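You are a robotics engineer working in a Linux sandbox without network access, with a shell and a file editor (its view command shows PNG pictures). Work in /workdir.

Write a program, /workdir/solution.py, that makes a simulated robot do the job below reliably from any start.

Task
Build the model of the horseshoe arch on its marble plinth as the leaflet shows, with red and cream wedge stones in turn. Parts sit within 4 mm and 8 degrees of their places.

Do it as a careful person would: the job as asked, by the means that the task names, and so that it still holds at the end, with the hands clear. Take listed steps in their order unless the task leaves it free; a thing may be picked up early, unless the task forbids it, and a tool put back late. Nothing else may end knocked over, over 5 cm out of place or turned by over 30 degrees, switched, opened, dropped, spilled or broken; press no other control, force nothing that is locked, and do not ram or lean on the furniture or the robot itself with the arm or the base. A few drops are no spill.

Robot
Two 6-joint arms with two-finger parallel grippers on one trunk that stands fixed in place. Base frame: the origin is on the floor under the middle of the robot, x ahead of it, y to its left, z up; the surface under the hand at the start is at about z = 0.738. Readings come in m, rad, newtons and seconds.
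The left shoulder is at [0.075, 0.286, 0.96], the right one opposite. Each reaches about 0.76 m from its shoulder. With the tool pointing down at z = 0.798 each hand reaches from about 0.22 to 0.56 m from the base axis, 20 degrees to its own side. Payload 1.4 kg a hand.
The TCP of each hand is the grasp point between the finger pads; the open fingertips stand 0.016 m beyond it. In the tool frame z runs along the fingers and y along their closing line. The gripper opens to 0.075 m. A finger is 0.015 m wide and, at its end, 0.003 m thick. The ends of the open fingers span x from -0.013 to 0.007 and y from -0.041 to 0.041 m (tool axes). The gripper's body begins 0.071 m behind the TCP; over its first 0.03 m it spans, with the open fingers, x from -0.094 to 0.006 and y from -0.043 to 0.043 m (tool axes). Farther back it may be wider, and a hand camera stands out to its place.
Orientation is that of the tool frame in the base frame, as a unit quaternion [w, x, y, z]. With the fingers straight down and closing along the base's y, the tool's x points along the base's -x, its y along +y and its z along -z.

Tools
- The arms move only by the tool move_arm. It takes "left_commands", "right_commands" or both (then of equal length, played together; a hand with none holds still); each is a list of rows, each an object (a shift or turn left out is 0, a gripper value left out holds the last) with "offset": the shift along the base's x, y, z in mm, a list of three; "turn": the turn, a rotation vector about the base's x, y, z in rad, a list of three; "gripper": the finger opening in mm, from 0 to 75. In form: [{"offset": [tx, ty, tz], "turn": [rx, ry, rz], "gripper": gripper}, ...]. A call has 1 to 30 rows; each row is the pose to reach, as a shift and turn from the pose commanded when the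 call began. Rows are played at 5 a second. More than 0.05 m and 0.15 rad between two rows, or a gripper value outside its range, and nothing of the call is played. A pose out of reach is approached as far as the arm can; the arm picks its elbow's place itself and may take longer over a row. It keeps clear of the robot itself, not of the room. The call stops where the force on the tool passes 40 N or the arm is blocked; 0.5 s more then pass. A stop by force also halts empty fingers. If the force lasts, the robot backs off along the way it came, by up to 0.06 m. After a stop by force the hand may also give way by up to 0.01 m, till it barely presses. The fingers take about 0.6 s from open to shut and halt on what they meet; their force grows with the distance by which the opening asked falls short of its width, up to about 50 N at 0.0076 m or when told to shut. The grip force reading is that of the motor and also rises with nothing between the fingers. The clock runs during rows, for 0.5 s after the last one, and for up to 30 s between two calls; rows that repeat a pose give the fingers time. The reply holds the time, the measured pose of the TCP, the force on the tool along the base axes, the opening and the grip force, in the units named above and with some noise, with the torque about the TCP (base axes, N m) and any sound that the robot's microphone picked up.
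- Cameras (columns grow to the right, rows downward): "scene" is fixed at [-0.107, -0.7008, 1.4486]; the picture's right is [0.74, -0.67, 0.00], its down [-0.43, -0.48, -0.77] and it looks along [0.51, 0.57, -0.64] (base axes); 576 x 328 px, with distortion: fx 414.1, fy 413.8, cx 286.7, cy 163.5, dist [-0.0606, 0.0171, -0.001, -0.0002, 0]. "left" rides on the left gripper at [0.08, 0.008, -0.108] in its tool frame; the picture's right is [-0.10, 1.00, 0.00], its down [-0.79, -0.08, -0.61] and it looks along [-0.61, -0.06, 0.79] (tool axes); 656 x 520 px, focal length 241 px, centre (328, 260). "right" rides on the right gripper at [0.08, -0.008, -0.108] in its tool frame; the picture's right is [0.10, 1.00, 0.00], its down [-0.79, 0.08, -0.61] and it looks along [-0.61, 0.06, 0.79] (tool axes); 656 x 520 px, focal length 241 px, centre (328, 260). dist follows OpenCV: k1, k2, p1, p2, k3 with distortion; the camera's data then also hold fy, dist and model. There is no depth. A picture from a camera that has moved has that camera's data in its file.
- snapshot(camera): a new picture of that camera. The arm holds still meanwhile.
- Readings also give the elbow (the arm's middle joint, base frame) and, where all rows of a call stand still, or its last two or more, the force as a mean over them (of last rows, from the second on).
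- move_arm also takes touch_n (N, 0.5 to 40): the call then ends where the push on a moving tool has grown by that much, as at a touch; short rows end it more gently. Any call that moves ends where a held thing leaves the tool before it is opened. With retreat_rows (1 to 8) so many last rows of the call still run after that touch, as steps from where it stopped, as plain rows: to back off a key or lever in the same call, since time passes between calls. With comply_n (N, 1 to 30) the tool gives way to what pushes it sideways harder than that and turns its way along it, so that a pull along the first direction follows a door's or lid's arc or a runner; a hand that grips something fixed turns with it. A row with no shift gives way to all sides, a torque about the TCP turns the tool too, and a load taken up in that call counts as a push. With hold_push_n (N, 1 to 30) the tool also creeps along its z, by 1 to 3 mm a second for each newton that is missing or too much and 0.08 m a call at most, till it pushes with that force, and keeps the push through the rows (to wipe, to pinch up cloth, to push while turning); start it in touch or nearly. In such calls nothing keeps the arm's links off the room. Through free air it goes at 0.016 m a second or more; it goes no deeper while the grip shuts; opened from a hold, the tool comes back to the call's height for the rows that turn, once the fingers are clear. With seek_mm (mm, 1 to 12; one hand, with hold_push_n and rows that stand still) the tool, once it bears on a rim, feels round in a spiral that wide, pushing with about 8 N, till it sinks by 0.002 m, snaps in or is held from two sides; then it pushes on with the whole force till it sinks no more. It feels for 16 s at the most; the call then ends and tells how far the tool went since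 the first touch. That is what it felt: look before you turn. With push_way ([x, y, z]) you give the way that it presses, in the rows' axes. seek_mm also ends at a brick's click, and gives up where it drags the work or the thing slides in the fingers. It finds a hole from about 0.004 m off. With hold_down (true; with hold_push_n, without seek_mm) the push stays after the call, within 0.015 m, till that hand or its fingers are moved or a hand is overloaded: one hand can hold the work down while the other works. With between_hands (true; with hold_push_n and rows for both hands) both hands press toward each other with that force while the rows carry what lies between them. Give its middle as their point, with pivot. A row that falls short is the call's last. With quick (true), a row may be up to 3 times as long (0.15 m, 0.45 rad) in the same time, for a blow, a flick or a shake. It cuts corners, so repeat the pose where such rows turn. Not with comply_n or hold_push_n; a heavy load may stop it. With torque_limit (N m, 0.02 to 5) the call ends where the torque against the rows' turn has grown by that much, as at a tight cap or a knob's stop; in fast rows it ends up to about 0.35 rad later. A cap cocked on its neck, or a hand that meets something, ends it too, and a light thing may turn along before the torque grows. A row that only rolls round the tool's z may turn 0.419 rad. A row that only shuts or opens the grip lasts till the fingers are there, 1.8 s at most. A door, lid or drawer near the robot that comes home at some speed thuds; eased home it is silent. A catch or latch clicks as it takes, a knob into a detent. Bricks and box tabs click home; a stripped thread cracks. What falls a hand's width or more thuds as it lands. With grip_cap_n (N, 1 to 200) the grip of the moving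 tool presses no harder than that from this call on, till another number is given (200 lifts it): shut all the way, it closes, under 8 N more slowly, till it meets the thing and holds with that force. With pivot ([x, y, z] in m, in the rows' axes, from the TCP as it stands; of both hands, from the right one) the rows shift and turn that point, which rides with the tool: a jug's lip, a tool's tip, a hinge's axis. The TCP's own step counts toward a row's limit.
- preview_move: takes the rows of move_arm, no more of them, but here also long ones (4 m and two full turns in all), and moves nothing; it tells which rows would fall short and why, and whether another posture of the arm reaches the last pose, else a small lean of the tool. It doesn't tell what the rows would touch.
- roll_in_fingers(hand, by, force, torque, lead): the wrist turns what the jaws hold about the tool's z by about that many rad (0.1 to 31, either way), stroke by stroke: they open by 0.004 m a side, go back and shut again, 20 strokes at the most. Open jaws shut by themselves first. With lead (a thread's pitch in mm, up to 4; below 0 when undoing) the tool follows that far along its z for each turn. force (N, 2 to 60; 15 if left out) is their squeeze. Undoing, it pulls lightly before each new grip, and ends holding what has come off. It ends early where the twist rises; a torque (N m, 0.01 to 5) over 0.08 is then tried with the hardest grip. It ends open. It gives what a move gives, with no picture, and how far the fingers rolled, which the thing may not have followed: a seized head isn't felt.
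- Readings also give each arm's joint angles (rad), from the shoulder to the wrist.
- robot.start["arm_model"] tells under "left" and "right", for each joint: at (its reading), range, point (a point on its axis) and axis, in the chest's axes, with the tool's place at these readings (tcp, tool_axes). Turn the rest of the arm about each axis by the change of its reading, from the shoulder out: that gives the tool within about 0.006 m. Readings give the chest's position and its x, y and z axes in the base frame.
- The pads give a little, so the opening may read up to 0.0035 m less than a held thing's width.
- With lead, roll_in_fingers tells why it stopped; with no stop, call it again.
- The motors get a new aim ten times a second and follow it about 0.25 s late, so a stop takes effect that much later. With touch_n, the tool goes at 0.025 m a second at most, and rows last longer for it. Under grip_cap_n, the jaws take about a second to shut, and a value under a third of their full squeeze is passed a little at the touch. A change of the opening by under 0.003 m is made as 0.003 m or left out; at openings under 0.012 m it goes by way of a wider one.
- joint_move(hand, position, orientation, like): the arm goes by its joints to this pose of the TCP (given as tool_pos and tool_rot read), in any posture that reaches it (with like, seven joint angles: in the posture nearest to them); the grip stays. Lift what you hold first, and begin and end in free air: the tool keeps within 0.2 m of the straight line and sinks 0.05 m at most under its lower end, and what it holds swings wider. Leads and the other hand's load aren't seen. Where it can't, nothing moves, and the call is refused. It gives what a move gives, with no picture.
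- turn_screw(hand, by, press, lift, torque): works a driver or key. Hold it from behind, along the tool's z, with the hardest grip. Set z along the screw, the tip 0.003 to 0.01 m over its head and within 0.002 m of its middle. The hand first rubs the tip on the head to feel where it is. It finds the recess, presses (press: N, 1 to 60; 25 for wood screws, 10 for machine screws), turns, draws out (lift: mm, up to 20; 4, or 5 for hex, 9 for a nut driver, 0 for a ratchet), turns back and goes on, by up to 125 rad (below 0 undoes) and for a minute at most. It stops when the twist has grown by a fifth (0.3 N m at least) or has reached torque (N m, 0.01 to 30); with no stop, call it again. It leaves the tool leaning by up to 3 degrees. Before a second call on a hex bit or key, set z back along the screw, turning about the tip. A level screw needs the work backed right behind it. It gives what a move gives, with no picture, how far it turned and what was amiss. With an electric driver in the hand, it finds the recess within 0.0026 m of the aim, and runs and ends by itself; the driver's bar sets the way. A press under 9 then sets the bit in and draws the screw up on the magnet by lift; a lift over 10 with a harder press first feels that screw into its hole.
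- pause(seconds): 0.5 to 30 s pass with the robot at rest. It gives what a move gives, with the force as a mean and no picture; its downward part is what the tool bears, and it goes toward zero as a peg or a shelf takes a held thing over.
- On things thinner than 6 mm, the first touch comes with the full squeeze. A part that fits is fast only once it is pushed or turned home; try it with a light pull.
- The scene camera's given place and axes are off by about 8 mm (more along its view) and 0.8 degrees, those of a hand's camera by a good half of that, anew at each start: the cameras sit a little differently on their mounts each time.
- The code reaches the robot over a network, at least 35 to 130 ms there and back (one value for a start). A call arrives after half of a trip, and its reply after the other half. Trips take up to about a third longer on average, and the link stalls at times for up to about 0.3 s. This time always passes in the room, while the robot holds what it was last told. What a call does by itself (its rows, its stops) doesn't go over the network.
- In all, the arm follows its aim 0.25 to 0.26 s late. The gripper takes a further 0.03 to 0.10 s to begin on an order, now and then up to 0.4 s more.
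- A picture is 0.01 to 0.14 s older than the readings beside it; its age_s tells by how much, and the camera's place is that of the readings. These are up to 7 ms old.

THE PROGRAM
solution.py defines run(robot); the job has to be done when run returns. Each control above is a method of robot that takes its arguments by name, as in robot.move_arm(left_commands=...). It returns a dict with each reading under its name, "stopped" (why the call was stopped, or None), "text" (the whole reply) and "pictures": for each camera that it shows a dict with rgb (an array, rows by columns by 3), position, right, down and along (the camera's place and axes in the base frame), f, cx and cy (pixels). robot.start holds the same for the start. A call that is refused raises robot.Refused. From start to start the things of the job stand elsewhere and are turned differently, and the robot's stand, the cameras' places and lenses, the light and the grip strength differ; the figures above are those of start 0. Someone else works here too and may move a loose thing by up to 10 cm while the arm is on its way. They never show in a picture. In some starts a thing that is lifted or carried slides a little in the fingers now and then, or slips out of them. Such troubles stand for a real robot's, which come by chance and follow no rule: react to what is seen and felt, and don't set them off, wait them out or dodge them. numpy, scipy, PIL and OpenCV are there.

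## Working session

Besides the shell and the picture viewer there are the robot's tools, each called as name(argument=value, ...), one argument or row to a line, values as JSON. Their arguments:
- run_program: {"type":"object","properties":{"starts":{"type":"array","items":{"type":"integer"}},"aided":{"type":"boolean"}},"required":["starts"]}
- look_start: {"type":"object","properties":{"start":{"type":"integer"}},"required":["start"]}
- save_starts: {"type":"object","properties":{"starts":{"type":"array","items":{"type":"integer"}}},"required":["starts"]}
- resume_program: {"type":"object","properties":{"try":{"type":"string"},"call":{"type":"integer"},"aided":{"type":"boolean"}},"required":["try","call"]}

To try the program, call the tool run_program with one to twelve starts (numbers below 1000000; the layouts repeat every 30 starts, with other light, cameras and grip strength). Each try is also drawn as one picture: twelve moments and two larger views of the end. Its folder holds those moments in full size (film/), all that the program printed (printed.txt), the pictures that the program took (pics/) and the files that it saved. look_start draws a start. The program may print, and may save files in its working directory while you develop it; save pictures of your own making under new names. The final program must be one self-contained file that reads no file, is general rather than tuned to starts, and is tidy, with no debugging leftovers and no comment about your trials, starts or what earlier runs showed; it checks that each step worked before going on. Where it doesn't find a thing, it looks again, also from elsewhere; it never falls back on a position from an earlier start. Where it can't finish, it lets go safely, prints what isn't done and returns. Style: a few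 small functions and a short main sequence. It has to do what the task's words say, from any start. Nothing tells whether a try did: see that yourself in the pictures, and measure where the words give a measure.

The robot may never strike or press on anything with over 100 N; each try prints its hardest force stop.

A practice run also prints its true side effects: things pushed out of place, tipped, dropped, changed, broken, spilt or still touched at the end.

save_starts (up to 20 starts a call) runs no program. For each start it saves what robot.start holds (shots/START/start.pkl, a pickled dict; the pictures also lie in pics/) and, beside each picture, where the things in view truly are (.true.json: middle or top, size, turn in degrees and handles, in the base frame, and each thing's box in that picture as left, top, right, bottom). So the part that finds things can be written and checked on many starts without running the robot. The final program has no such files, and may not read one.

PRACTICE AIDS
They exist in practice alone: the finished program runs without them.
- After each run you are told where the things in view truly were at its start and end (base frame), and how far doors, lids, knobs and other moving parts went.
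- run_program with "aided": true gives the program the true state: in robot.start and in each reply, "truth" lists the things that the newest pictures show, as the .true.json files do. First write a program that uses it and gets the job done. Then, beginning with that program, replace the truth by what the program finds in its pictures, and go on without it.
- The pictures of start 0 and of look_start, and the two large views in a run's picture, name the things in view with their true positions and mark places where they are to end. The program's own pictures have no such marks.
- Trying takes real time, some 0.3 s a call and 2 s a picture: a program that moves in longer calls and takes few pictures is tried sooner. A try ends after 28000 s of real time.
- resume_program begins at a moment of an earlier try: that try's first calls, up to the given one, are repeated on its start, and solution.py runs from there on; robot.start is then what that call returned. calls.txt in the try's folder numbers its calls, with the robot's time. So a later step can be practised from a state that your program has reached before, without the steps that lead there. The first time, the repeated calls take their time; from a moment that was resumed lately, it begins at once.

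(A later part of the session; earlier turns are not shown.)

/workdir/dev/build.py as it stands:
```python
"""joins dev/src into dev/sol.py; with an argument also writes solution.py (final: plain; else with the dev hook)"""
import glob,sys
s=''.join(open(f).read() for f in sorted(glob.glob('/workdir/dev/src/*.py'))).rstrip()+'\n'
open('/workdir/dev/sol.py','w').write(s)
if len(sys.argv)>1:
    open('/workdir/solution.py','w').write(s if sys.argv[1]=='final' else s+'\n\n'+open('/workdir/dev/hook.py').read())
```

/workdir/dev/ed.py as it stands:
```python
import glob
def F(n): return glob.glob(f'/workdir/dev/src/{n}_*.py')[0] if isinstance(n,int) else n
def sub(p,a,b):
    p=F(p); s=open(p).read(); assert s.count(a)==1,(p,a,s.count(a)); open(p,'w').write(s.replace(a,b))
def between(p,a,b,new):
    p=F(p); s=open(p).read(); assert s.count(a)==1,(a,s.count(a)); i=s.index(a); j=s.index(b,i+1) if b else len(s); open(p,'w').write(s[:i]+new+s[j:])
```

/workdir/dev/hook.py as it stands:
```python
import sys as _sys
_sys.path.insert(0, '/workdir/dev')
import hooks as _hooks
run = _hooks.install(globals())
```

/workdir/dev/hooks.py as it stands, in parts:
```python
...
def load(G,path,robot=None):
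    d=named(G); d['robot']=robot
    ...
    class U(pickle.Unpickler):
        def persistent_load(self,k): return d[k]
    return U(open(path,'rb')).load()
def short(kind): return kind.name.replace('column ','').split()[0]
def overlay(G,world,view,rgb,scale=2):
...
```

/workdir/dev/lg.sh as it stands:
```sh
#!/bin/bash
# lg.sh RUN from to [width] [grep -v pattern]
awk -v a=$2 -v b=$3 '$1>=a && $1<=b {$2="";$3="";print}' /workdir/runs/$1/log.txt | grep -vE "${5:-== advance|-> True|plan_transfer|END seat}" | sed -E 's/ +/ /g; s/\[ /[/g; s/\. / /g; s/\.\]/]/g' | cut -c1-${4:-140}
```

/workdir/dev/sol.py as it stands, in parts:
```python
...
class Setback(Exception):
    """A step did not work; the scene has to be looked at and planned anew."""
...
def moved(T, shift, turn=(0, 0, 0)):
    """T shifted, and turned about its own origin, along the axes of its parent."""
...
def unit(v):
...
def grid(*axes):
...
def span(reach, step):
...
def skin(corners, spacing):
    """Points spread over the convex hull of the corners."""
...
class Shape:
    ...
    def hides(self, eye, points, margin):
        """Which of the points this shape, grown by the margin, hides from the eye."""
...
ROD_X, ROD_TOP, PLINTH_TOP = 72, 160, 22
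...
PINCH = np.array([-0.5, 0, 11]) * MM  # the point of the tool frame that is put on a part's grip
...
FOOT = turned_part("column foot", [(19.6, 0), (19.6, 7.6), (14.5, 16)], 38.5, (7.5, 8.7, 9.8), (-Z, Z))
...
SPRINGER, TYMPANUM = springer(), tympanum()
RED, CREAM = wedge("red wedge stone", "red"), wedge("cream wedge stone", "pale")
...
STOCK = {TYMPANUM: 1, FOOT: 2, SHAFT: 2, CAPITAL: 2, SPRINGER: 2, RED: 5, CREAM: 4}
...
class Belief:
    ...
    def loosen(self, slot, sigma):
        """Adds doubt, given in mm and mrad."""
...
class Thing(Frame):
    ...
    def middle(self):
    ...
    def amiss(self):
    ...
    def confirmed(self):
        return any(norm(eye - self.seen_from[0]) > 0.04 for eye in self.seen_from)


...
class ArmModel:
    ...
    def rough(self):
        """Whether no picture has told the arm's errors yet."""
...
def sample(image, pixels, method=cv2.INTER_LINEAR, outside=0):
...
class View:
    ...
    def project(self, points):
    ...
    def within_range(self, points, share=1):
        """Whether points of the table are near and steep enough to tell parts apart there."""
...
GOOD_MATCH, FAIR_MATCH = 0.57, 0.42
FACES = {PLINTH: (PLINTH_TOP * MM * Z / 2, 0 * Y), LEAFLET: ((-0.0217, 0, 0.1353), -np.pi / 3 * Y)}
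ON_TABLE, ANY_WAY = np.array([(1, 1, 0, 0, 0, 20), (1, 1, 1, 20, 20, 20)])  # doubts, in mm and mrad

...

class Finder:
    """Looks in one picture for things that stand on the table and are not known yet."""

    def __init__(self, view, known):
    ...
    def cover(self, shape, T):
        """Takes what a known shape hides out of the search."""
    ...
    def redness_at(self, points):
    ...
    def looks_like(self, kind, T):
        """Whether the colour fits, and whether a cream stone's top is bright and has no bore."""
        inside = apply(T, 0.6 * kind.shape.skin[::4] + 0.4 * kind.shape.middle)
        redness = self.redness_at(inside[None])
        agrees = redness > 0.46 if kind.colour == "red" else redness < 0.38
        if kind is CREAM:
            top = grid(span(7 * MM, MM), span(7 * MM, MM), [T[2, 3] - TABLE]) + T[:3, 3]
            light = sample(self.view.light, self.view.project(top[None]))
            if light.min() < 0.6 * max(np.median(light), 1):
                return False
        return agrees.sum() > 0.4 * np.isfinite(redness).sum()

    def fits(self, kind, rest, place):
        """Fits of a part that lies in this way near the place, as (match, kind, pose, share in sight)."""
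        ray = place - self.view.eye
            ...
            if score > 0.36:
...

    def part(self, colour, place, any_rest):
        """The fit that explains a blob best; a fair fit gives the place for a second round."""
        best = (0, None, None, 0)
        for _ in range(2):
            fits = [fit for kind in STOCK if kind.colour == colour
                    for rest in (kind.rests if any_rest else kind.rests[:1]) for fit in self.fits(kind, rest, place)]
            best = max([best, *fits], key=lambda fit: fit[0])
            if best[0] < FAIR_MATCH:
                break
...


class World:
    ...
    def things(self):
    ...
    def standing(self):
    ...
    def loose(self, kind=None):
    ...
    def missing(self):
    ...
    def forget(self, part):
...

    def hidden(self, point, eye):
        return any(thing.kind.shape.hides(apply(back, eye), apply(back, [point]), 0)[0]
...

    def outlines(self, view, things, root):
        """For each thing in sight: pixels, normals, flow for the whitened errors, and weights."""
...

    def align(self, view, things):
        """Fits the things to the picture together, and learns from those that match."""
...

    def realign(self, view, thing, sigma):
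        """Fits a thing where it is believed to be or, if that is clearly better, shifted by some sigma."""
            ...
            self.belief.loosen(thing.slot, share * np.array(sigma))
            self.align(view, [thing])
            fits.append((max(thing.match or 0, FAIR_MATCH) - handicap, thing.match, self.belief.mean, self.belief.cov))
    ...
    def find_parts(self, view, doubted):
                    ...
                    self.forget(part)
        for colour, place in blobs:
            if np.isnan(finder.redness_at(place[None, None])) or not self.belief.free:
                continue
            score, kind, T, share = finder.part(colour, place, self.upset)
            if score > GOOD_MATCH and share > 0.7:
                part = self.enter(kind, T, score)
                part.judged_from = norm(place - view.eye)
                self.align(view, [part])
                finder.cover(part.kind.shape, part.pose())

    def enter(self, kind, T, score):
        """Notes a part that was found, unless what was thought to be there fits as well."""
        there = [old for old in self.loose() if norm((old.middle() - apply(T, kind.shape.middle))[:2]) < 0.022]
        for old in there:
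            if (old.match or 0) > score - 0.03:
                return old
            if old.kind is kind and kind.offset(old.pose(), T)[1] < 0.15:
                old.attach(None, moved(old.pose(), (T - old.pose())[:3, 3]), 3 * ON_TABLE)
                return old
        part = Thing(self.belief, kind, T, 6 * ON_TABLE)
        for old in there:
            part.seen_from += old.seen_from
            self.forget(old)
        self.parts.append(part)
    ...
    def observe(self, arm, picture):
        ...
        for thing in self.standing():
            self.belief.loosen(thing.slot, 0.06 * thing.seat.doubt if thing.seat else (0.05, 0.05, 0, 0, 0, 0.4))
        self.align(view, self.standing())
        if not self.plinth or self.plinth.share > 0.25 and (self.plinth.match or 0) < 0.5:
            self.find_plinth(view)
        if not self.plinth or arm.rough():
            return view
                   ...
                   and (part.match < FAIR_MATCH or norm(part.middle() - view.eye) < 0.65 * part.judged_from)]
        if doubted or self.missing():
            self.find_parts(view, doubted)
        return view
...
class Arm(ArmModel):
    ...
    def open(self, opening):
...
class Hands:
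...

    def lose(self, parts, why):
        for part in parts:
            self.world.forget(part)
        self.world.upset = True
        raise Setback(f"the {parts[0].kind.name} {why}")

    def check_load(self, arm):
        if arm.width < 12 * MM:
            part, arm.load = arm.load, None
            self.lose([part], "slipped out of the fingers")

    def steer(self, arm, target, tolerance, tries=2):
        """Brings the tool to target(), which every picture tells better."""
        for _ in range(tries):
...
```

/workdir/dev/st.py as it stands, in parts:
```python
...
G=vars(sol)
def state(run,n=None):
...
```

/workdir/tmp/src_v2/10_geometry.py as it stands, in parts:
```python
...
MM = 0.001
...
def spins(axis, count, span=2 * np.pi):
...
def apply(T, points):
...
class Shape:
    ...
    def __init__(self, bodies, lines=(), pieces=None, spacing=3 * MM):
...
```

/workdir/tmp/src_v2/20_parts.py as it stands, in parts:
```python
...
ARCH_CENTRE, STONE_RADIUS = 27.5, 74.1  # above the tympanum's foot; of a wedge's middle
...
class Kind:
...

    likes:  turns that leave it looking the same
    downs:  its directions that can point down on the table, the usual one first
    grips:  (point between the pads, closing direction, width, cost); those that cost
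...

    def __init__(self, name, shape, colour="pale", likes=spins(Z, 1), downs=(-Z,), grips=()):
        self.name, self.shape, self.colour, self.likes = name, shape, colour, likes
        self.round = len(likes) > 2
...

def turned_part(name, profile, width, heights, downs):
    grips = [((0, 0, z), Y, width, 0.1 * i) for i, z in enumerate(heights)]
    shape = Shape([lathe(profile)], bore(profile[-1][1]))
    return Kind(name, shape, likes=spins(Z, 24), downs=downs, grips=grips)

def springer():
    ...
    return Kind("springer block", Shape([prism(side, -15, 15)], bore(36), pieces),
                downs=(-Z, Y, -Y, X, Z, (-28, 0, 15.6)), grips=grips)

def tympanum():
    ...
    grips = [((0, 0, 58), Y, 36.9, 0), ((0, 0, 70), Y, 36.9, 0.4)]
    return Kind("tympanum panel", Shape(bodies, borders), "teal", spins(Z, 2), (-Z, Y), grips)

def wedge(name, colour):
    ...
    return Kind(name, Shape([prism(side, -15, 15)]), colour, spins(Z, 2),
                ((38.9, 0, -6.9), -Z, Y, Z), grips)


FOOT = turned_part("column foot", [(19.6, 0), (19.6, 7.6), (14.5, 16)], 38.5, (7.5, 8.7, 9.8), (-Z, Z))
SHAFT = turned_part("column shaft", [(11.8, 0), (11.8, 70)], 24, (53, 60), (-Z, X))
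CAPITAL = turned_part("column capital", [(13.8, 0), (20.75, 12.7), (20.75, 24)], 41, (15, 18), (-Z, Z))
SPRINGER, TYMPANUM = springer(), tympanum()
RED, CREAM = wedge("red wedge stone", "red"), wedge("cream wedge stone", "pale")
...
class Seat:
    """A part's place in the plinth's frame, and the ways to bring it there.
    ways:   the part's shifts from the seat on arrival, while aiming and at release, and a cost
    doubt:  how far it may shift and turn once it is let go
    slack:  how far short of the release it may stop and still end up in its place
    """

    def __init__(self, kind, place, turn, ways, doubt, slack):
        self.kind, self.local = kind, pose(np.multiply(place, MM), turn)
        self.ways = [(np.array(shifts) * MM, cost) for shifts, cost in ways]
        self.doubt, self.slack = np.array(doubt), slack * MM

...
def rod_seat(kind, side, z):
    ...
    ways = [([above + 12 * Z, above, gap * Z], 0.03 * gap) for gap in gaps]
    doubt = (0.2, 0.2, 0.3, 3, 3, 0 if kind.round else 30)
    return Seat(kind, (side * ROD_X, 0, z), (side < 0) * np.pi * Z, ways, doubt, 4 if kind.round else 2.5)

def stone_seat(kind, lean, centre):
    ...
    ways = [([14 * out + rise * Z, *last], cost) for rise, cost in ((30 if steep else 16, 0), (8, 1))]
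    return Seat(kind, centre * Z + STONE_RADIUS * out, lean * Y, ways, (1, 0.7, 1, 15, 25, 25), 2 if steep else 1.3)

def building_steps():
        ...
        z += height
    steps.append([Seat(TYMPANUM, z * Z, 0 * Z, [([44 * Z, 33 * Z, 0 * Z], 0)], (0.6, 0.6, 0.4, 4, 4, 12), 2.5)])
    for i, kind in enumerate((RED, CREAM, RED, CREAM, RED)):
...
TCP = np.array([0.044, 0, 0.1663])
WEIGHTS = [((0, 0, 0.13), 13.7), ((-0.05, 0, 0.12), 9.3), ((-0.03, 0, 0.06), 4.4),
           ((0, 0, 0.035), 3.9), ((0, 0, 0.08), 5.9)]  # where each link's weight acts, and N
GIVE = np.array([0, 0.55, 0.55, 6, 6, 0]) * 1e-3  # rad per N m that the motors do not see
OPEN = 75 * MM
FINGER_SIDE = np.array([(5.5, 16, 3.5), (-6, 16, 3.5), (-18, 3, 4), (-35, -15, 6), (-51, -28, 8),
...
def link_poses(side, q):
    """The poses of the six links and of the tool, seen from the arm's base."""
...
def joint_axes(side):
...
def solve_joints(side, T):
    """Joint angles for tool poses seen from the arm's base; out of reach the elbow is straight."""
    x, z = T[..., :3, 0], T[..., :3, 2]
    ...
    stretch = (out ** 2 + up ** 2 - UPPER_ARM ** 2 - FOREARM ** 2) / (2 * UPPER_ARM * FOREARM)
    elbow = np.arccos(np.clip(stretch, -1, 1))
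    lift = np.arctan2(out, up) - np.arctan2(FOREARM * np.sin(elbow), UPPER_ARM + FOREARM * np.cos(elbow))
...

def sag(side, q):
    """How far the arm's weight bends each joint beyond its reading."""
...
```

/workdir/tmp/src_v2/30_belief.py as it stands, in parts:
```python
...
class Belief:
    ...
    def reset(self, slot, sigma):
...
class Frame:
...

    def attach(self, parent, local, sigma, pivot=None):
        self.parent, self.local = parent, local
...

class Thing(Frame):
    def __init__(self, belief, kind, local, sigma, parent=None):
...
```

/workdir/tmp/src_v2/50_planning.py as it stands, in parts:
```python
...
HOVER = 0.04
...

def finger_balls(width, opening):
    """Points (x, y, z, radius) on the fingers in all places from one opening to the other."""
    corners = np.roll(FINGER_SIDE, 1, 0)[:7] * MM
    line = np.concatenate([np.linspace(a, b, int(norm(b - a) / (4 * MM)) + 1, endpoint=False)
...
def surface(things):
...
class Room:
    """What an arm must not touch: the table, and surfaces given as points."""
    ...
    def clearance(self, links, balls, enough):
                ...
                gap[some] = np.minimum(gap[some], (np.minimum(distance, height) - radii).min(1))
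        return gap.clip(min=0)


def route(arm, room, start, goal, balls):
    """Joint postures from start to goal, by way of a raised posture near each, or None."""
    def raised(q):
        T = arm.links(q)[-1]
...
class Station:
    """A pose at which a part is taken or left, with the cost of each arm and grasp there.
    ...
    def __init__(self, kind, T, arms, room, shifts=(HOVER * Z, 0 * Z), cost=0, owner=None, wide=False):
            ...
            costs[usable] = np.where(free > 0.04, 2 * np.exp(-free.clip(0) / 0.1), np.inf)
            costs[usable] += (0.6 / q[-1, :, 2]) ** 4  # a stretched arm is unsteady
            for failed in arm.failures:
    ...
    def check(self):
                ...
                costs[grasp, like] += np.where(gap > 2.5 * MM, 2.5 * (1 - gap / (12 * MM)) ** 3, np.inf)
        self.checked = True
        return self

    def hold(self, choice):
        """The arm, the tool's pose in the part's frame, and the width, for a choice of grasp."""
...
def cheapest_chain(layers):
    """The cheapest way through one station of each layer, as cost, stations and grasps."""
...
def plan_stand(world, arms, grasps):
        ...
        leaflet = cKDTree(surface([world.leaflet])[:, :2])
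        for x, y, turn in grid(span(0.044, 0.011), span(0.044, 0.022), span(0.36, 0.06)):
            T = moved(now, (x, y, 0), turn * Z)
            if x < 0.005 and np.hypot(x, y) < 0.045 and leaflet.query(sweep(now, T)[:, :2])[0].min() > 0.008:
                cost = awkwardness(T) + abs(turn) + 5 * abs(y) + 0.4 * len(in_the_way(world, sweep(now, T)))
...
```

```bash
cd /workdir/dev; export OMP_NUM_THREADS=1; cat > /tmp/e1.py <<'E'
from ed import *
# ---- parts
sub(20,'''    likes:  turns that leave it looking the same
''','''    weight: in newtons
    likes:  turns that leave it looking the same
''')
sub(20,'''downs=(-Z,), grips=()):
        self.name, self.shape, self.colour, self.likes = name, shape, colour, likes''','''downs=(-Z,), grips=(), weight=0):
        self.name, self.shape, self.colour, self.likes, self.weight = name, shape, colour, likes, weight''')
sub(20,'def turned_part(name, profile, width, heights, downs):','def turned_part(name, profile, width, heights, downs, weight):')
sub(20,'downs=downs, grips=grips)','downs=downs, grips=grips, weight=weight)')
sub(20,'(-28, 0, 15.6)), grips=grips)','(-28, 0, 15.6)), grips=grips, weight=1.05)')
sub(20,'spins(Z, 2), (-Z, Y), grips)','spins(Z, 2), (-Z, Y), grips, weight=1.87)')
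sub(20,'((38.9, 0, -6.9), -Z, Y, Z), grips)','((38.9, 0, -6.9), -Z, Y, Z), grips, weight=0.68)')
between(20,'FOOT = turned_part','SPRINGER, TYMPANUM =','''FOOT = turned_part("column foot", [(19.6, 0), (19.6, 7.6), (14.5, 16)], 38.5, (7.5, 8.7, 9.8), (-Z, Z, X), 0.46)
SHAFT = turned_part("column shaft", [(11.8, 0), (11.8, 70)], 24, (53, 60), (-Z, X), 0.8)
CAPITAL = turned_part("column capital", [(13.8, 0), (20.75, 12.7), (20.75, 24)], 41, (15, 18),
                      (-Z, Z, X, (12.7, 0, -6.95)), 0.65)
''')
sub(20,'''    doubt:  how far it may shift and turn once it is let go
''','''    doubts: how far it may shift and turn along its own axes once it is let go, and if it is knocked
''')
sub(20,'def __init__(self, kind, place, turn, ways, doubt, slack):','def __init__(self, kind, place, turn, ways, doubts, slack):')
sub(20,'self.doubt, self.slack = np.array(doubt), slack * MM','self.doubts, self.slack = np.array(doubts), slack * MM')
sub(20,'''    doubt = (0.2, 0.2, 0.3, 3, 3, 0 if kind.round else 30)
''','''    doubts = np.multiply([(0.2, 0.2, 0.3, 3, 3, 20), (0.3, 0.3, 4, 5, 5, 200)], (1, 1, 1, 1, 1, not kind.round))
''')
sub(20,'ways, doubt, 4 if kind.round','ways, doubts, 4 if kind.round')
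sub(20,'''    return Seat(kind, centre * Z + STONE_RADIUS * out, lean * Y, ways, (1, 0.7, 1, 15, 25, 25), 2 if steep else 1.3)''',
'''    doubts = [(0.7, 0.5, 1, 25, 8, 5), (2, 1, 6, 150, 20, 10)]
    return Seat(kind, centre * Z + STONE_RADIUS * out, lean * Y, ways, doubts, 2 if steep else 1.3)''')
sub(20,'''    steps.append([Seat(TYMPANUM, z * Z, 0 * Z, [([44 * Z, 33 * Z, 0 * Z], 0)], (0.6, 0.6, 0.4, 4, 4, 12), 2.5)])''',
'''    doubts = [(0.6, 0.6, 0.4, 4, 4, 12), (2, 3, 2, 20, 20, 50)]
    steps.append([Seat(TYMPANUM, z * Z, 0 * Z, [([44 * Z, 33 * Z, 0 * Z], 0)], doubts, 2.5)])''')
between(20,'WEIGHTS = [','OPEN = 75','''WEIGHTS = [(1, (0, 0, 0.13), 13.7), (2, (-0.05, 0, 0.12), 9.3), (3, (-0.03, 0, 0.06), 4.4),
           (4, (0, 0, 0.035), 3.9), (5, (0, 0, 0.08), 5.9)]  # link, where its weight acts, and N
GIVE = np.array([0, 0.55, 0.55, 6, 6, 0]) * 1e-3  # rad per N m that the motors do not see
STIFFNESS = np.array([80, 80, 80, 10, 10, 10])  # N m per rad that a motor trails its command
''')
sub(20,'out of reach the elbow is straight','out of reach the elbow is all but straight')
sub(20,'np.clip(stretch, -1, 1)','np.clip(stretch, -1, np.cos(0.06))')
between(20,'def sag(side, q):',None,'''def joint_torques(side, q, weights):
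    links = link_poses(side, q)
    axes = np.einsum("ijk,ik->ij", links[:6, :3, :3], joint_axes(side)[:6])
    return sum((np.cross(apply(links[i], centre) - links[:6, :3, 3], -weight * Z) * axes).sum(1) * (np.arange(6) <= i)
               for i, centre, weight in weights)


def sag(side, q):
    """How far the arm's weight bends each joint beyond its reading."""
    torque = joint_torques(side, q, WEIGHTS)
    return torque * GIVE + 0.002 * np.tanh(torque / 0.05)


''')
# ---- belief
between(30,'    def attach(self, parent','class Thing','''    def attach(self, parent, local, sigma, hinge=None):
        """The errors count along and about the axes of the hinge, a pose in the parent's frame."""
        self.parent, self.hinge = parent, pose(local[:3, 3]) if hinge is None else hinge
        self.local = inv(self.hinge) @ local
        self.belief.reset(self.slot, sigma)

    def relative(self):
        return self.hinge @ pose(*self.belief.mean[self.slot].reshape(2, 3)) @ self.local

    def pose(self):
        return self.parent.pose() @ self.relative() if self.parent else self.relative()

    def motion(self):
        """The world twist (shift, turn) of this frame for each number in the belief."""
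        hinge = self.parent.pose() @ self.hinge if self.parent else self.hinge
        J = self.parent.motion() if self.parent else np.zeros((6, len(self.belief.mean)))
        J[:3, self.slot[:3]] = J[3:, self.slot[3:]] = hinge[:3, :3]
        J[:3, self.slot[3:]] = np.cross(hinge[:3, 3], hinge[:3, :3].T).T
        return J


''')
E
python - < /tmp/e1.py; python build.py; ./lg.sh 018_start70 0 200 150 | head -120
```

```text
0 survey
0 look_at [500 10 738] [left]
3 find_plinth
3 pic1 l off [-5.8 6.3 -8.9] [50 51 6] w74.9 n12 mar 0.88/0.9 red 0.80/1.0 cre 0.77/1.0
3 look_at [529 43 808] [left]
5 pic2 l off [1.1 6.4 3.1] [-7 -3 -3] w74.9 n17 mar 0.82/1.0 cre 0.83/1.0 red 0.83/0.4
5 look_at [528 44 808] [left]
7 pic3 l off [-1 -3.6 -2.7] [-4 5 -2] w74.9 n17 mar 0.74/1.0 red 0.86/0.4 red 0.69/1.0
7 look_at [528 44 808] [left]
9 pic4 l off [0.1 3.1 -1.3] [-1 -0 3] w74.9 n17 mar 0.77/1.0 red 0.70/1.0 cre 0.80/1.0
9 look_at [528 44 808] [right]
12 pic5 r off [-7.8 0.4 3.5] [5 -76 59] w74.9 n17 mar 0.75/1.0 sha 0.71/1.0 cre 0.71/1.0
12 look_at [528 44 808] [right]
14 pic6 r off [5.7 5.8 2 ] [1 3 7] w74.9 n17 mar 0.75/1.0 cre 0.60/1.0 red 0.74/1.0
14 look_at [529 44 808] [right]
16 pic7 r off [0.1 -0.5 4.3] [-4 -5 -1] w74.9 n17 mar 0.72/1.0 foo 0.82/0.8 red 0.70/1.0
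16 look_at [353 -401 753]
18 pic8 r off [0.3 2 -2 ] [8 -0 13] w74.9 n17 mar 0.68/0.5 sha 0.82/1.0 cap 0.87/1.0
18 look_at [456 473 753]
21 pic9 l off [-2.4 1.1 0.8] [-1 -0 13] w74.9 n18 mar 0.64/0.4 cap 0.91/1.0 spr 0.81/1.0
21 look_at [479 420 750]
23 pic10 l off [0.2 1.2 2.2] [-4 -10 4] w74.9 n18 mar 0.74/0.3 spr 0.68/1.0 cre 0.90/1.0
23 draw_plinth_near
23 plan_stand [left right]
23 -> [485 44 738]
23 set_aside cream[419 26]
23 -> [[St(cream [419 26 751]) St(cream [496 231 751])] [13]]
23 pick St(cream [419 26 751]) 13 left tilt 2 grip [0 0 4] w30 cost 1.5 q [42 51 79 46 88 -74]
25 pic11 l off [2.6 2.6 3.1] [1 -4 8] w43.9 n18 mar 0.80/0.5 cre 0.88/1.0 red 0.76/0.3
28 pic12 l off [-1.3 -1.3 -0.8] [-0 4 -2] w43.9 n18 mar 0.77/0.3 cre 0.86/1.0 red 0.85/0.3
30 pic13 l off [-0.6 1 0.7] [1 2 0] w43.9 n18 mar 0.81/0.3 cre 0.86/1.0 red 0.77/0.2
33 pic14 l off [-1.9 0.9 -3.5] [5 9 -0] w29.6 n18 mar 0.76/0.5 cre 0.91/0.7 red 0.78/0.3 load [-0.3 -0 0.4 -0.6 -5.8 0.8]
33 -> [[St(cream [417 26 786]) St(cream [496 231 751])] [600]]
33 place St(cream [496 231 751]) 600 left tilt 2 grip [-0.9 -0 5.2] w30 cost 3.0 q [14 50 83 44 88 -75]
35 pic15 l off [-0.4 -2.5 2.1] [-2 3 -6] w29.6 n18 mar 0.68/0.2 cre 0.93/0.7 cre 0.82/1.0 load [-0.3 -0 0.5 -1.7 -5.3 2 ]
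39 pic16 l off [-1.3 0.2 -4.9] [-0 7 0] w41.6 n18 mar 0.53/0.2 cre 0.88/1.0 cre 0.86/1.0
39 set_aside red[430 156]
39 -> [[St(red [430 156 751]) St(red [504 302 751])] [13]]
39 pick St(red [430 156 751]) 13 left tilt 2 grip [0 0 4] w30 cost 1.5 q [26 42 96 37 88 -58]
41 pic17 l off [1.6 -0.4 4.4] [-1 -7 2] w44.7 n18 mar 0.75/0.5 red 0.84/1.0 cre 0.96/0.5
44 pic18 l off [-0.5 -0.2 -0.3] [0 1 -1] w44.7 n18 mar 0.61/0.3 red 0.83/1.0 cre 0.96/0.6
47 pic19 l off [-1.1 0.5 -5.4] [2 8 0] w29.6 n18 mar 0.73/0.4 red 0.91/0.7 cre 0.97/0.5 load [0.6 0 0.4 1.1 2.2 0.6]
47 -> [[St(red [428 157 785]) St(red [504 302 751])] [600]]
47 place St(red [504 302 751]) 600 left tilt 2 grip [-0.3 0 3.3] w30 cost 3.0 q [4 49 83 44 88 -85]
49 pic20 l off [0.1 -1.1 0 ] [-2 2 -4] w29.6 n18 mar 0.43/0.1 red 0.89/0.7 spr 0.75/1.0 load [0.6 0 0.4 0.8 2.3 1.1]
53 pic21 l off [-1.7 -0.2 -4.4] [-2 6 -2] w41.6 n18 mar 0.42/0.1 red 0.77/1.0 spr 0.71/1.0
53 pull_rod -0.072 [-35 0 0]
55 pic22 l off [2.4 1.2 1.4] [3 -2 -1] w29.6 n18 mar 0.70/0.7 sha 0.87/1.0 red 0.90/0.9
58 pic23 l off [0.8 0.2 3.1] [-3 -6 3] w29.6 n18 mar 0.63/0.8 red 0.85/0.6 red 0.77/0.7
60 pic24 l off [1.2 0.2 3.4] [-6 -6 -5] w29.6 n18 mar 0.64/0.8 red 0.87/0.6 red 0.81/0.8
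67 pic25 l off [-0.9 0.2 -5.7] [5 8 1] w29.9 n18 mar 0.82/0.7 sha 0.88/1.0 red 0.91/1.0
67 pull_rod -0.072 [-24 -9 0]
69 find_plinth
69 pic26 l off [27.8 -19.8 -3.2] [-72 -123 -11] w29.9 n18 mar 0.65/0.9 cre 0.19/0.8 sha 0.18/0.3 LOW cream[496 230]
71 !! SETBACK the arm fell short
71 PRINT Setback: the arm fell short
71 draw_plinth_near
71 pull_rod -0.072 [-32 -9 0]
73 find_plinth
73 pic27 l off [2.1 -2.5 3 ] [2 -16 -0] w29.9 n18 mar 0.33/0.6 sha 0.89/1.0 red 0.85/1.0 LOW marble[516 54]
76 find_plinth
76 pic28 l off [-0.1 -0.9 3.1] [-10 -15 -8] w29.9 n18 mar 0.37/0.8 cre 0.69/0.5 red 0.74/0.9 LOW marble[516 54]
78 find_plinth
78 pic29 l off [0.2 -0.1 2.7] [-8 -18 -9] w29.9 n18 mar 0.39/0.8 cre 0.75/0.5 red 0.72/0.9 LOW marble[516 54]
85 find_plinth
85 pic30 l off [-0.2 -0.8 -9.5] [10 10 12] w29.9 n18 mar 0.84/0.6 sha 0.90/1.0 red 0.83/0.7
85 pull_rod 0.072 [-17 -14 0]
88 pic31 r off [19.9 -4.8 -8.8] [9 -50 -17] w30.2 n18 mar 0.61/0.8 red 0.85/1.0 cap 0.82/0.3
91 pic32 r off [-2.8 2 2.3] [-0 5 9] w30.2 n18 mar 0.64/0.5 sha 0.67/0.2 red 0.78/1.0
93 pic33 r off [-0.5 1.1 0.3] [3 1 2] w30.2 n18 mar 0.62/0.5 sha 0.73/0.2 red 0.81/1.0
100 pic34 r off [-0.9 2.2 -1.4] [-3 6 2] w29.9 n18 mar 0.69/0.8 sha 0.80/0.9 red 0.79/0.6
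100 fetch_shut_in
100 -> [[St(foot [741 341 738]) St(foot [486 -23 760])] [52]]
100 pick St(foot [741 341 738]) 52 left tilt 48 grip [0 0 7.5] w38 cost 2.6 q [-1 80 37 13 101 12]
103 pic35 l off [0.8 -1.4 -4.6] [10 3 7] w52.8 n18 foo 0.30/1.0 LOW foot[741 341]
103 forget foot[741 341]
103 !! SETBACK the column foot does not show where it was
103 PRINT Setback: the column foot does not show where it was
103 look_at [741 341 753]
105 pic36 l off [-0.4 -5 -7.8] [10 10 6] w52.8 n18 tym 0.88/1.0 red 0.81/0.2
105 look_at [741 341 746]
107 forget foot[741 341]
107 pic37 l off [-0 0.6 -4.3] [9 4 4] w52.8 n18 red 0.82/1.0 tym 0.52/1.0
107 look_at [750 347 746]
109 forget foot[750 347]
109 pic38 l off [-1.5 -5 -4.2] [14 12 -1] w52.8 n18 tym 0.96/1.0 red 0.22/0.7 LOW red[571 261]
109 look_at [741 341 746]
111 pic39 l off [1.7 2.4 -5.8] [8 8 9] w52.8 n18 mar 0.83/0.3 red 0.76/0.7 tym 0.93/1.0
111 -> [[St(foot [519 -237 738]) St(foot [477 120 760])] [171]]
111 pick St(foot [519 -237 738]) 171 left tilt 54 grip [0 -0 9.8] w38 cost 3.3 q [51 79 41 2 90 3]
113 pic40 l off [-6.2 -4.9 3.3] [-4 5 1] w52.8 n18 foo 0.74/1.0 cre 0.70/0.8
116 pic41 l off [-1.5 -2.8 -1.6] [1 -1 8] w52.8 n18 foo 0.56/1.0 cre 0.66/1.0 LOW red[488 -131]
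118 pic42 l off [-1.7 -2.2 -1.6] [-1 5 2] w52.8 n18 foo 0.57/1.0 cre 0.64/1.0
121 pic43 l off [-3.2 2 -13.8] [18 15 1] w37.7 n18 foo 0.76/0.9 cre 0.78/1.0 load [0.2 -0.1 0.9 0 -1.1 -0.3]
121 -> [[St(foot [516 -235 765]) St(foot [477 120 760])] [180]]
121 place St(foot [477 120 760]) 180 left tilt 54 grip [0.1 -0 8.8] w38 cost 3.4 q [17 32 132 -39 70 -13]
123 pic44 l off [4.4 -2.8 -0.9] [9 -3 8] w37.7 n18 mar 0.83/0.6 foo 0.77/0.9 sha 0.90/1.0 load [0.1 -0.1 1 0.2 3.7 -0.4]
125 pic45 l off [0.2 1.2 -4.3] [11 7 5] w37.7 n18 mar 0.85/0.7 foo 0.79/0.9 sha 0.91/1.0 load [0.1 -0.1 1.1 0.4 5.9 -0.8]
127 pic46 l off [0.2 1.2 -4.1] [8 6 9] w37.7 n18 mar 0.85/0.7 foo 0.79/0.9 sha 0.89/1.0 load [0.1 -0.1 1 0.6 4.8 -1.1]
127 advance_to left [0 0 131] [0 0 1000] 0.0035
129 pic47 l off [-0.3 0.3 -2.5] [1 2 6] w37.7 n18 mar 0.84/0.7 foo 0.81/0.9 sha 0.90/1.0 load [0.1 -0.1 1.1 0.8 7.1 -1.1]
129 advance_to left [0 0 2] [0 0 1000] 0.004
131 pic48 l off [-0.6 0 -2.8] [1 -0 1] w37.7 n18 mar 0.56/0.6 foo 0.69/0.9 cre 0.32/0.5 LOW cream[496 230] load [0.2 -0.1 1.1 0.5 7.2 -1.2]
135 pic49 l off [0.6 -0.2 -4.4] [3 -1 2] w49.7 n18 mar 0.84/0.6 sha 0.90/1.0 red 0.81/0.8
135 inspect [foot[477 120]] [left]
135 look_at [477 120 768] [left] [232 31 1008]
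135 look_at [477 120 768] None [232 31 1008]
135 look_at [477 120 768] None [232 31 1008]
135 look_at [477 120 768] None [232 31 1008]
135 forget foot[477 120]
135 !! SETBACK the column foot is not on its seat
135 PRINT Setback: the column foot is not on its seat
135 look_at [477 120 753]
135 look_at [353 -401 753]
138 pic50 r off [-1.1 -2.2 -0.9] [-5 -5 2] w29.9 n17 mar 0.73/0.4 sha 0.75/0.5 cap 0.90/1.0
138 look_at [456 473 753]
141 pic51 l off [-3.6 -4.6 0.4] [2 4 15] w49.7 n17 mar 0.58/0.3 cap 0.90/1.0 spr 0.87/1.0
141 look_at [651 -436 753]
144 pic52 r off [-3.1 -0.6 0.2] [-1 3 0] w29.9 n17 sha 0.84/0.5 spr 0.79/1.0
144 look_at [754 438 753]
```

```bash
cd /workdir/dev; export OMP_NUM_THREADS=1; cat > /tmp/e2.py <<'E'
from ed import *
# ---- finding
sub(40,'''ON_TABLE, ANY_WAY = np.array([(1, 1, 0, 0, 0, 20), (1, 1, 1, 20, 20, 20)])  # doubts, in mm and mrad''','''ON_TABLE = np.array([1, 1, 0, 0, 0, 20])  # a doubt, in mm and mrad''')
sub(40,'''class Finder:''','''def has_colour(view, redness, kind, T):
    """Whether a part's colour fits a map of redness, in which covered pixels are NaN."""
    inside = apply(T, 0.6 * kind.shape.skin[::4] + 0.4 * kind.shape.middle)
    redness = sample(redness, view.project(inside[None]), outside=np.nan)
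    agrees = redness > 0.46 if kind.colour == "red" else redness < 0.38
    return agrees.sum() > 0.4 * np.isfinite(redness).sum()


class Finder:''')
between(40,'        inside = apply(T, 0.6 * kind.shape.skin[::4] + 0.4 * kind.shape.middle)\n        redness = self','    def fits(self','''        if kind is CREAM:
            height = T[2, 3] - apply(T, kind.shape.corners)[:, 2].min()
            top = grid(span(7 * MM, MM), span(7 * MM, MM), [height]) + T[:3, 3]
            light = sample(self.view.light, self.view.project(top[None]))
            if light.min() < 0.6 * max(np.median(light), 1):
                return False
        return has_colour(self.view, self.redness, kind, T)

''')
sub(40,'''    def part(self, colour, place, any_rest):
        """The fit that explains a blob best; a fair fit gives the place for a second round."""''','''    def part(self, place, lyings):
        """The best fit of the kinds in their resting poses; a fair fit gives the place for a second round."""''')
sub(40,'''            fits = [fit for kind in STOCK if kind.colour == colour
                    for rest in (kind.rests if any_rest else kind.rests[:1]) for fit in self.fits(kind, rest, place)]
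''','''            fits = [fit for kind, rest in lyings for fit in self.fits(kind, rest, place)]
''')
between(40,'    def hidden(self, point, eye):','    def outlines','''    def lose(self, parts, why):
        for part in parts:
            self.forget(part)
        self.upset = True
        raise Setback(f"the {parts[0].kind.name} {why}")

    def hidden(self, point, eye):
        before = point + 0.025 * unit(eye - point)
        return any(thing.kind.shape.hides(apply(back, eye), apply(back, [before]), 0)[0]
                   for thing in self.standing() if norm(thing.middle() - point) > 0.07
                   for back in [inv(thing.pose())])

''')
between(40,'    def realign(self','            self.align(view, [thing])','''    def realign(self, view, thing, *doubts):
        """Fits a thing where it is believed to be or, if that is clearly better, with one of the doubts."""
        before, fits = (self.belief.mean, self.belief.cov), []
        for doubt, handicap in zip((0, *doubts), (0, 0.15, 0.25)):
            self.belief.mean, self.belief.cov = (array.copy() for array in before)
            self.belief.loosen(thing.slot, doubt)
''')
between(40,'        for colour, place in blobs:\n            if np.isnan','    def enter(self','''        for colour, place in blobs:
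            self.identify(finder, place, [(kind, rest) for kind in STOCK if kind.colour == colour
                                          for rest in (kind.rests if self.upset else kind.rests[:1])])

    def find_on_plinth(self, view):
        """Looks for lost parts that have fallen onto the plinth."""
        finder = Finder(view, self.parts)
        places = apply(self.plinth.pose(), grid(span(0.1, 0.05), (-0.022, 0.022), [0.036]))
        for place in places[view.within_range(places, 0.8)]:
            self.identify(finder, place, [(kind, moved(rest, PLINTH_TOP * MM * Z))
                                          for kind in self.missing() for rest in kind.rests])

    def identify(self, finder, place, lyings):
        """Adds the part that lies at the place in one of these ways, if there is one."""
        if np.isfinite(finder.redness_at(place[None, None])) and len(self.belief.free) > 1:
            score, kind, T, share = finder.part(place, lyings)
            if score > GOOD_MATCH and share > 0.7:
                part = self.enter(kind, T, score)
                part.judged_from = norm(place - finder.view.eye)
                self.align(finder.view, [part])
                finder.cover(part.kind.shape, part.pose())

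''')
sub(40,'0.06 * thing.seat.doubt if','0.06 * thing.seat.doubts[0] if')
sub(40,'''        self.align(view, self.standing())
        if not self.plinth or''','''        self.align(view, self.standing())
        if self.plinth and self.plinth.amiss() and not arm.rough():
            self.realign(view, self.plinth, 5 * ON_TABLE)
        if not self.plinth or''')
sub(40,'''        if doubted or self.missing():
''','''        if self.upset and self.missing():
            self.find_on_plinth(view)
            doubted = [part for part in doubted if part in self.parts]
        if doubted or self.missing():
''')
sub(30,'''        return any(norm(eye - self.seen_from[0]) > 0.04 for eye in self.seen_from)''','''        return bool(self.seat) or any(norm(eye - self.seen_from[0]) > 0.04 for eye in self.seen_from)''')
# ---- planning
sub(50,'(0.6 / q[-1, :, 2]) ** 4','(0.6 / q[..., 2].min(0)) ** 4')
sub(50,'''

def finger_balls(''','''SIGHT = np.linspace((0.08, 0, -0.108), PINCH, 30)[4:-4]  # the line from the camera to the fingertips


def finger_balls(''')
sub(50,'''        self.checked = True
        return self
''','''                if isinstance(self.owner, Seat) and not self.kind.round:
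                    costs[grasp, like] += 1.5 * self.room.blinds(links[-len(grasp):, -1])
        self.checked = True
        return self
''')
sub(50,'''        return gap.clip(min=0)
''','''        return gap.clip(min=0)

    def blinds(self, tools):
        """For each tool pose, whether the room keeps the camera from seeing the fingertips."""
        return np.isfinite(self.tree.query(apply(tools, SIGHT), distance_upper_bound=3 * MM)[0]).any(1)
''')
sub(50,'grid(span(0.044, 0.011), span(0.044, 0.022), span(0.36, 0.06))','grid(span(0.042, 0.0105), span(0.042, 0.021), span(0.36, 0.06))')
sub(50,'np.hypot(x, y) < 0.045','np.hypot(x, y) < 0.043')
sub('hooks.py','''    return U(open(path,'rb')).load()
''','''    b=U(open(path,'rb')).load()
    for f in b.world.things()+[x for a in b.arms for x in (a.base,a.camera,a.outline)]:
        if not hasattr(f,'hinge'): f.hinge=G['pose'](f.pivot); f.local=inv(f.hinge)@f.local
    for a in b.arms:
        for k,v in dict(world=b.world,borne=[],unsure=0,failures=[]).items(): a.__dict__.setdefault(k,v)
    for k,v in dict(unchecked=False).items(): b.__dict__.setdefault(k,v)
    return b
''')
E
python - < /tmp/e2.py; python build.py; sed -n 5,16p src/50_planning.py; tail -30 ../runs/018_start63/log.txt | grep -v END | cut -c1-170
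cat > t69.py <<'E'
from st import *
from sol import *
b=state('018_start69',157); w=b.world
part=[p for p in w.loose(sol.CAPITAL) if p.pose()[2,2]<0][0]
def stops(kind,idx,gap):
    points = surface(w.standing()); room = Room(points)
    return [Station(kind, pose(spot) @ heading @ kind.rests[i], b.arms, room, (HOVER * Z, gap * MM * Z), 0)
            for spot in free_spots(w, kind, points) for i in idx for heading in spins(Z, 1 if kind.round and not i else 12)]
xy=part.middle()*(1,1,0); print(xy)
for kind,up,idxs in ((CAPITAL,1,([0,2],[0,3])),(FOOT,1,([0,2],)),(SPRINGER,4,([0,3],[0,1,2],[0,5]))):
  for place in (xy,(.35,-.1,0),(.5,-.3,0)):
    part.kind=kind; part.attach(None,pose(place)@kind.rests[up],0)
    src=[Station(kind,part.pose(),b.arms,Room(surface([w.plinth])),owner=part)]
    for idx in idxs:
        t=time.time(); S=stops(kind,idx,.5); G_=stops(kind,[0],.5)
        c,st,ch=cheapest_chain([src,S,G_])
        print(kind.name,idx,round(float(c),1),[(s.hold(k)[0].hand,round(np.degrees(np.arccos(-(s.pose@s.hold(k)[1])[2,2])))) for i,k in enumerate(ch) for s in st[i:i+2]],round(time.time()-t,1))
E
python t69.py
```

```text
TRANSFER_COST = 3
PLATFORM = skin(box((-100, 145), (-430, 430), (790, 870)).reshape(-1, 3), 0.02)
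HAND_BALLS = np.array([(x, y, -83, 12) for x in (-83, -64, -44, -24, -5) for y in (-40, -20, 0, 20, 40)]
                      + [(x, 0, -73, 3) for x in range(-92, 5, 5)]
                      + [(-44, 0, z, 34) for z in (-115, -145, -175)]
                      + [(x, 0, -124, 12) for x in (0, 20, 40, 60)]
                      + [(86, y, -117, 19) for y in (-20, 0, 20)]) * MM
SIGHT = np.linspace((0.08, 0, -0.108), PINCH, 30)[4:-4]  # the line from the camera to the fingertips


def finger_balls(width, opening):
    """Points (x, y, z, radius) on the fingers in all places from one opening to the other."""
 121   282   53   pic39 l off [ 0.5  3.9 -0.5] [7. 6. 0.] w37.2 n18 mar 0.69/0.6 foo 0.82/0.9 red 0.76/1.0  load [ -0.6   0.   -1.5   2.  -21.1  -0.3]
 123   286   54   pic40 l off [-0.1  1.1 -1.4] [5. 1. 2.] w37.2 n18 mar 0.71/0.6 foo 0.80/0.9 red 0.77/1.0  load [ -0.6   0.   -1.6   1.4 -20.5  -0.9]
 125   290   54   pic41 l off [-0.1  0.4 -1.2] [5. 2. 1.] w37.2 n18 mar 0.72/0.6 foo 0.80/0.9 red 0.77/1.0  load [ -0.6   0.   -1.6   1.3 -20.5  -1.1]
 125   290   54   advance_to left [  0.   0. 131.] [   0.    0. 1000.] 0.0035 
 127   294   54    pic42 l off [-0.1  0.1 -0.3] [ 3. -6.  2.] w37.2 n18 mar 0.75/0.5 foo 0.79/0.9 red 0.78/1.0  load [ -0.6   0.   -1.6   1.2 -20.3  -1.3]
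 127   294   54    -> True
 127   294   54   advance_to left [ 0.  0. 20.] [   0.    0. 1000.] 0.004 
 129   301   56    pic43 l off [-0.4  0.4  1.1] [ 4. -5. -3.] w37.2 n18 mar 0.64/0.4 foo 0.74/0.8 red 0.78/1.0  load [ -0.6   0.   -1.6   1.4 -19.7  -1.2]
 129   301   56    -> True
 133   308   56   pic44 l off [ 0.3 -0.5 -3.8] [0. 6. 0.] w49.3 n18 mar 0.76/0.8 foo 0.82/0.9 red 0.78/1.0  
 133   308   56  == advance
 133   308   56  plan_transfer [left right] [foot[ 624. -245.]] [seat0] 
 133   308   60   -> [[St(foot [ 624. -245.  738.]) St(foot [404.  -2. 738.]) St(foot [490.  58. 760.])] [302 62]]
 133   308   60  pick St(foot [ 624. -245.  738.]) 302 right tilt 12 grip [0.  0.  9.8] w38 cost 3.0 q [  13.   74.   43.   59.  102. -106.]
 136   323   62   pic45 r off [ 0.8 -2.6 -1.4] [-1. -1. -2.] w52.6 n18 foo 0.63/1.0 cap 0.57/0.5  
 139   331   62   pic46 r off [-0.  -0.3 -1.5] [-3.  2.  6.] w52.6 n18 foo 0.66/1.0  
 142   335   62   pic47 r off [ -3.2  -1.8 -10.7] [-8. 15.  3.] w37.5 n18 foo 0.67/0.9 cap 0.58/0.3  load [ -0.1   0.   -1.1  -2.4 -13.3  -1.8]
 142   335   62  == advance
 142   335   62  plan_transfer [left right] [foot[ 620. -246.]] [seat0] 
 142   335   65   -> [[] []]
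 142   335   65  set_aside foot[ 620. -246.] 
 142   335   65   plan_transfer [left right] [foot[ 620. -246.]] [] 
 142   335   67    -> [[] []]
 142   335   67   -> False
 142   335   67  set_aside foot[ 620. -246.] 
 142   335   67   plan_transfer [left right] [foot[ 620. -246.]] [] 
 142   335   68    -> [[] []]
 142   335   68   -> False
 142   335   68  PRINT Not in place: column foot, column shaft, column shaft, column capital, column capital, springer block, springer block, tympanum panel, red wedge st
[ 0.5 -0.2  0. ]
column capital [0, 2] 8.4 [('left', 48), ('left', 42), ('right', 54), ('right', 36)] 32.1
column capital [0, 3] inf [] 28.8
column capital [0, 2] 8.3 [('left', 48), ('left', 42), ('right', 54), ('right', 36)] 31.4
column capital [0, 3] inf [] 27.2
column capital [0, 2] 9.1 [('right', 48), ('right', 42), ('right', 36), ('right', 54)] 24.5
column capital [0, 3] inf [] 13.4
column foot [0, 2] inf [] 47.3
column foot [0, 2] inf [] 45.4
column foot [0, 2] inf [] 35.2
springer block [0, 3] inf [] 2.1
springer block [0, 1, 2] inf [] 0.4
springer block [0, 5] inf [] 3.8
springer block [0, 3] inf [] 2.4
springer block [0, 1, 2] inf [] 0.4
springer block [0, 5] inf [] 6.6
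springer block [0, 3] inf [] 1.9
springer block [0, 1, 2] inf [] 0.5
springer block [0, 5] inf [] 4.6
```

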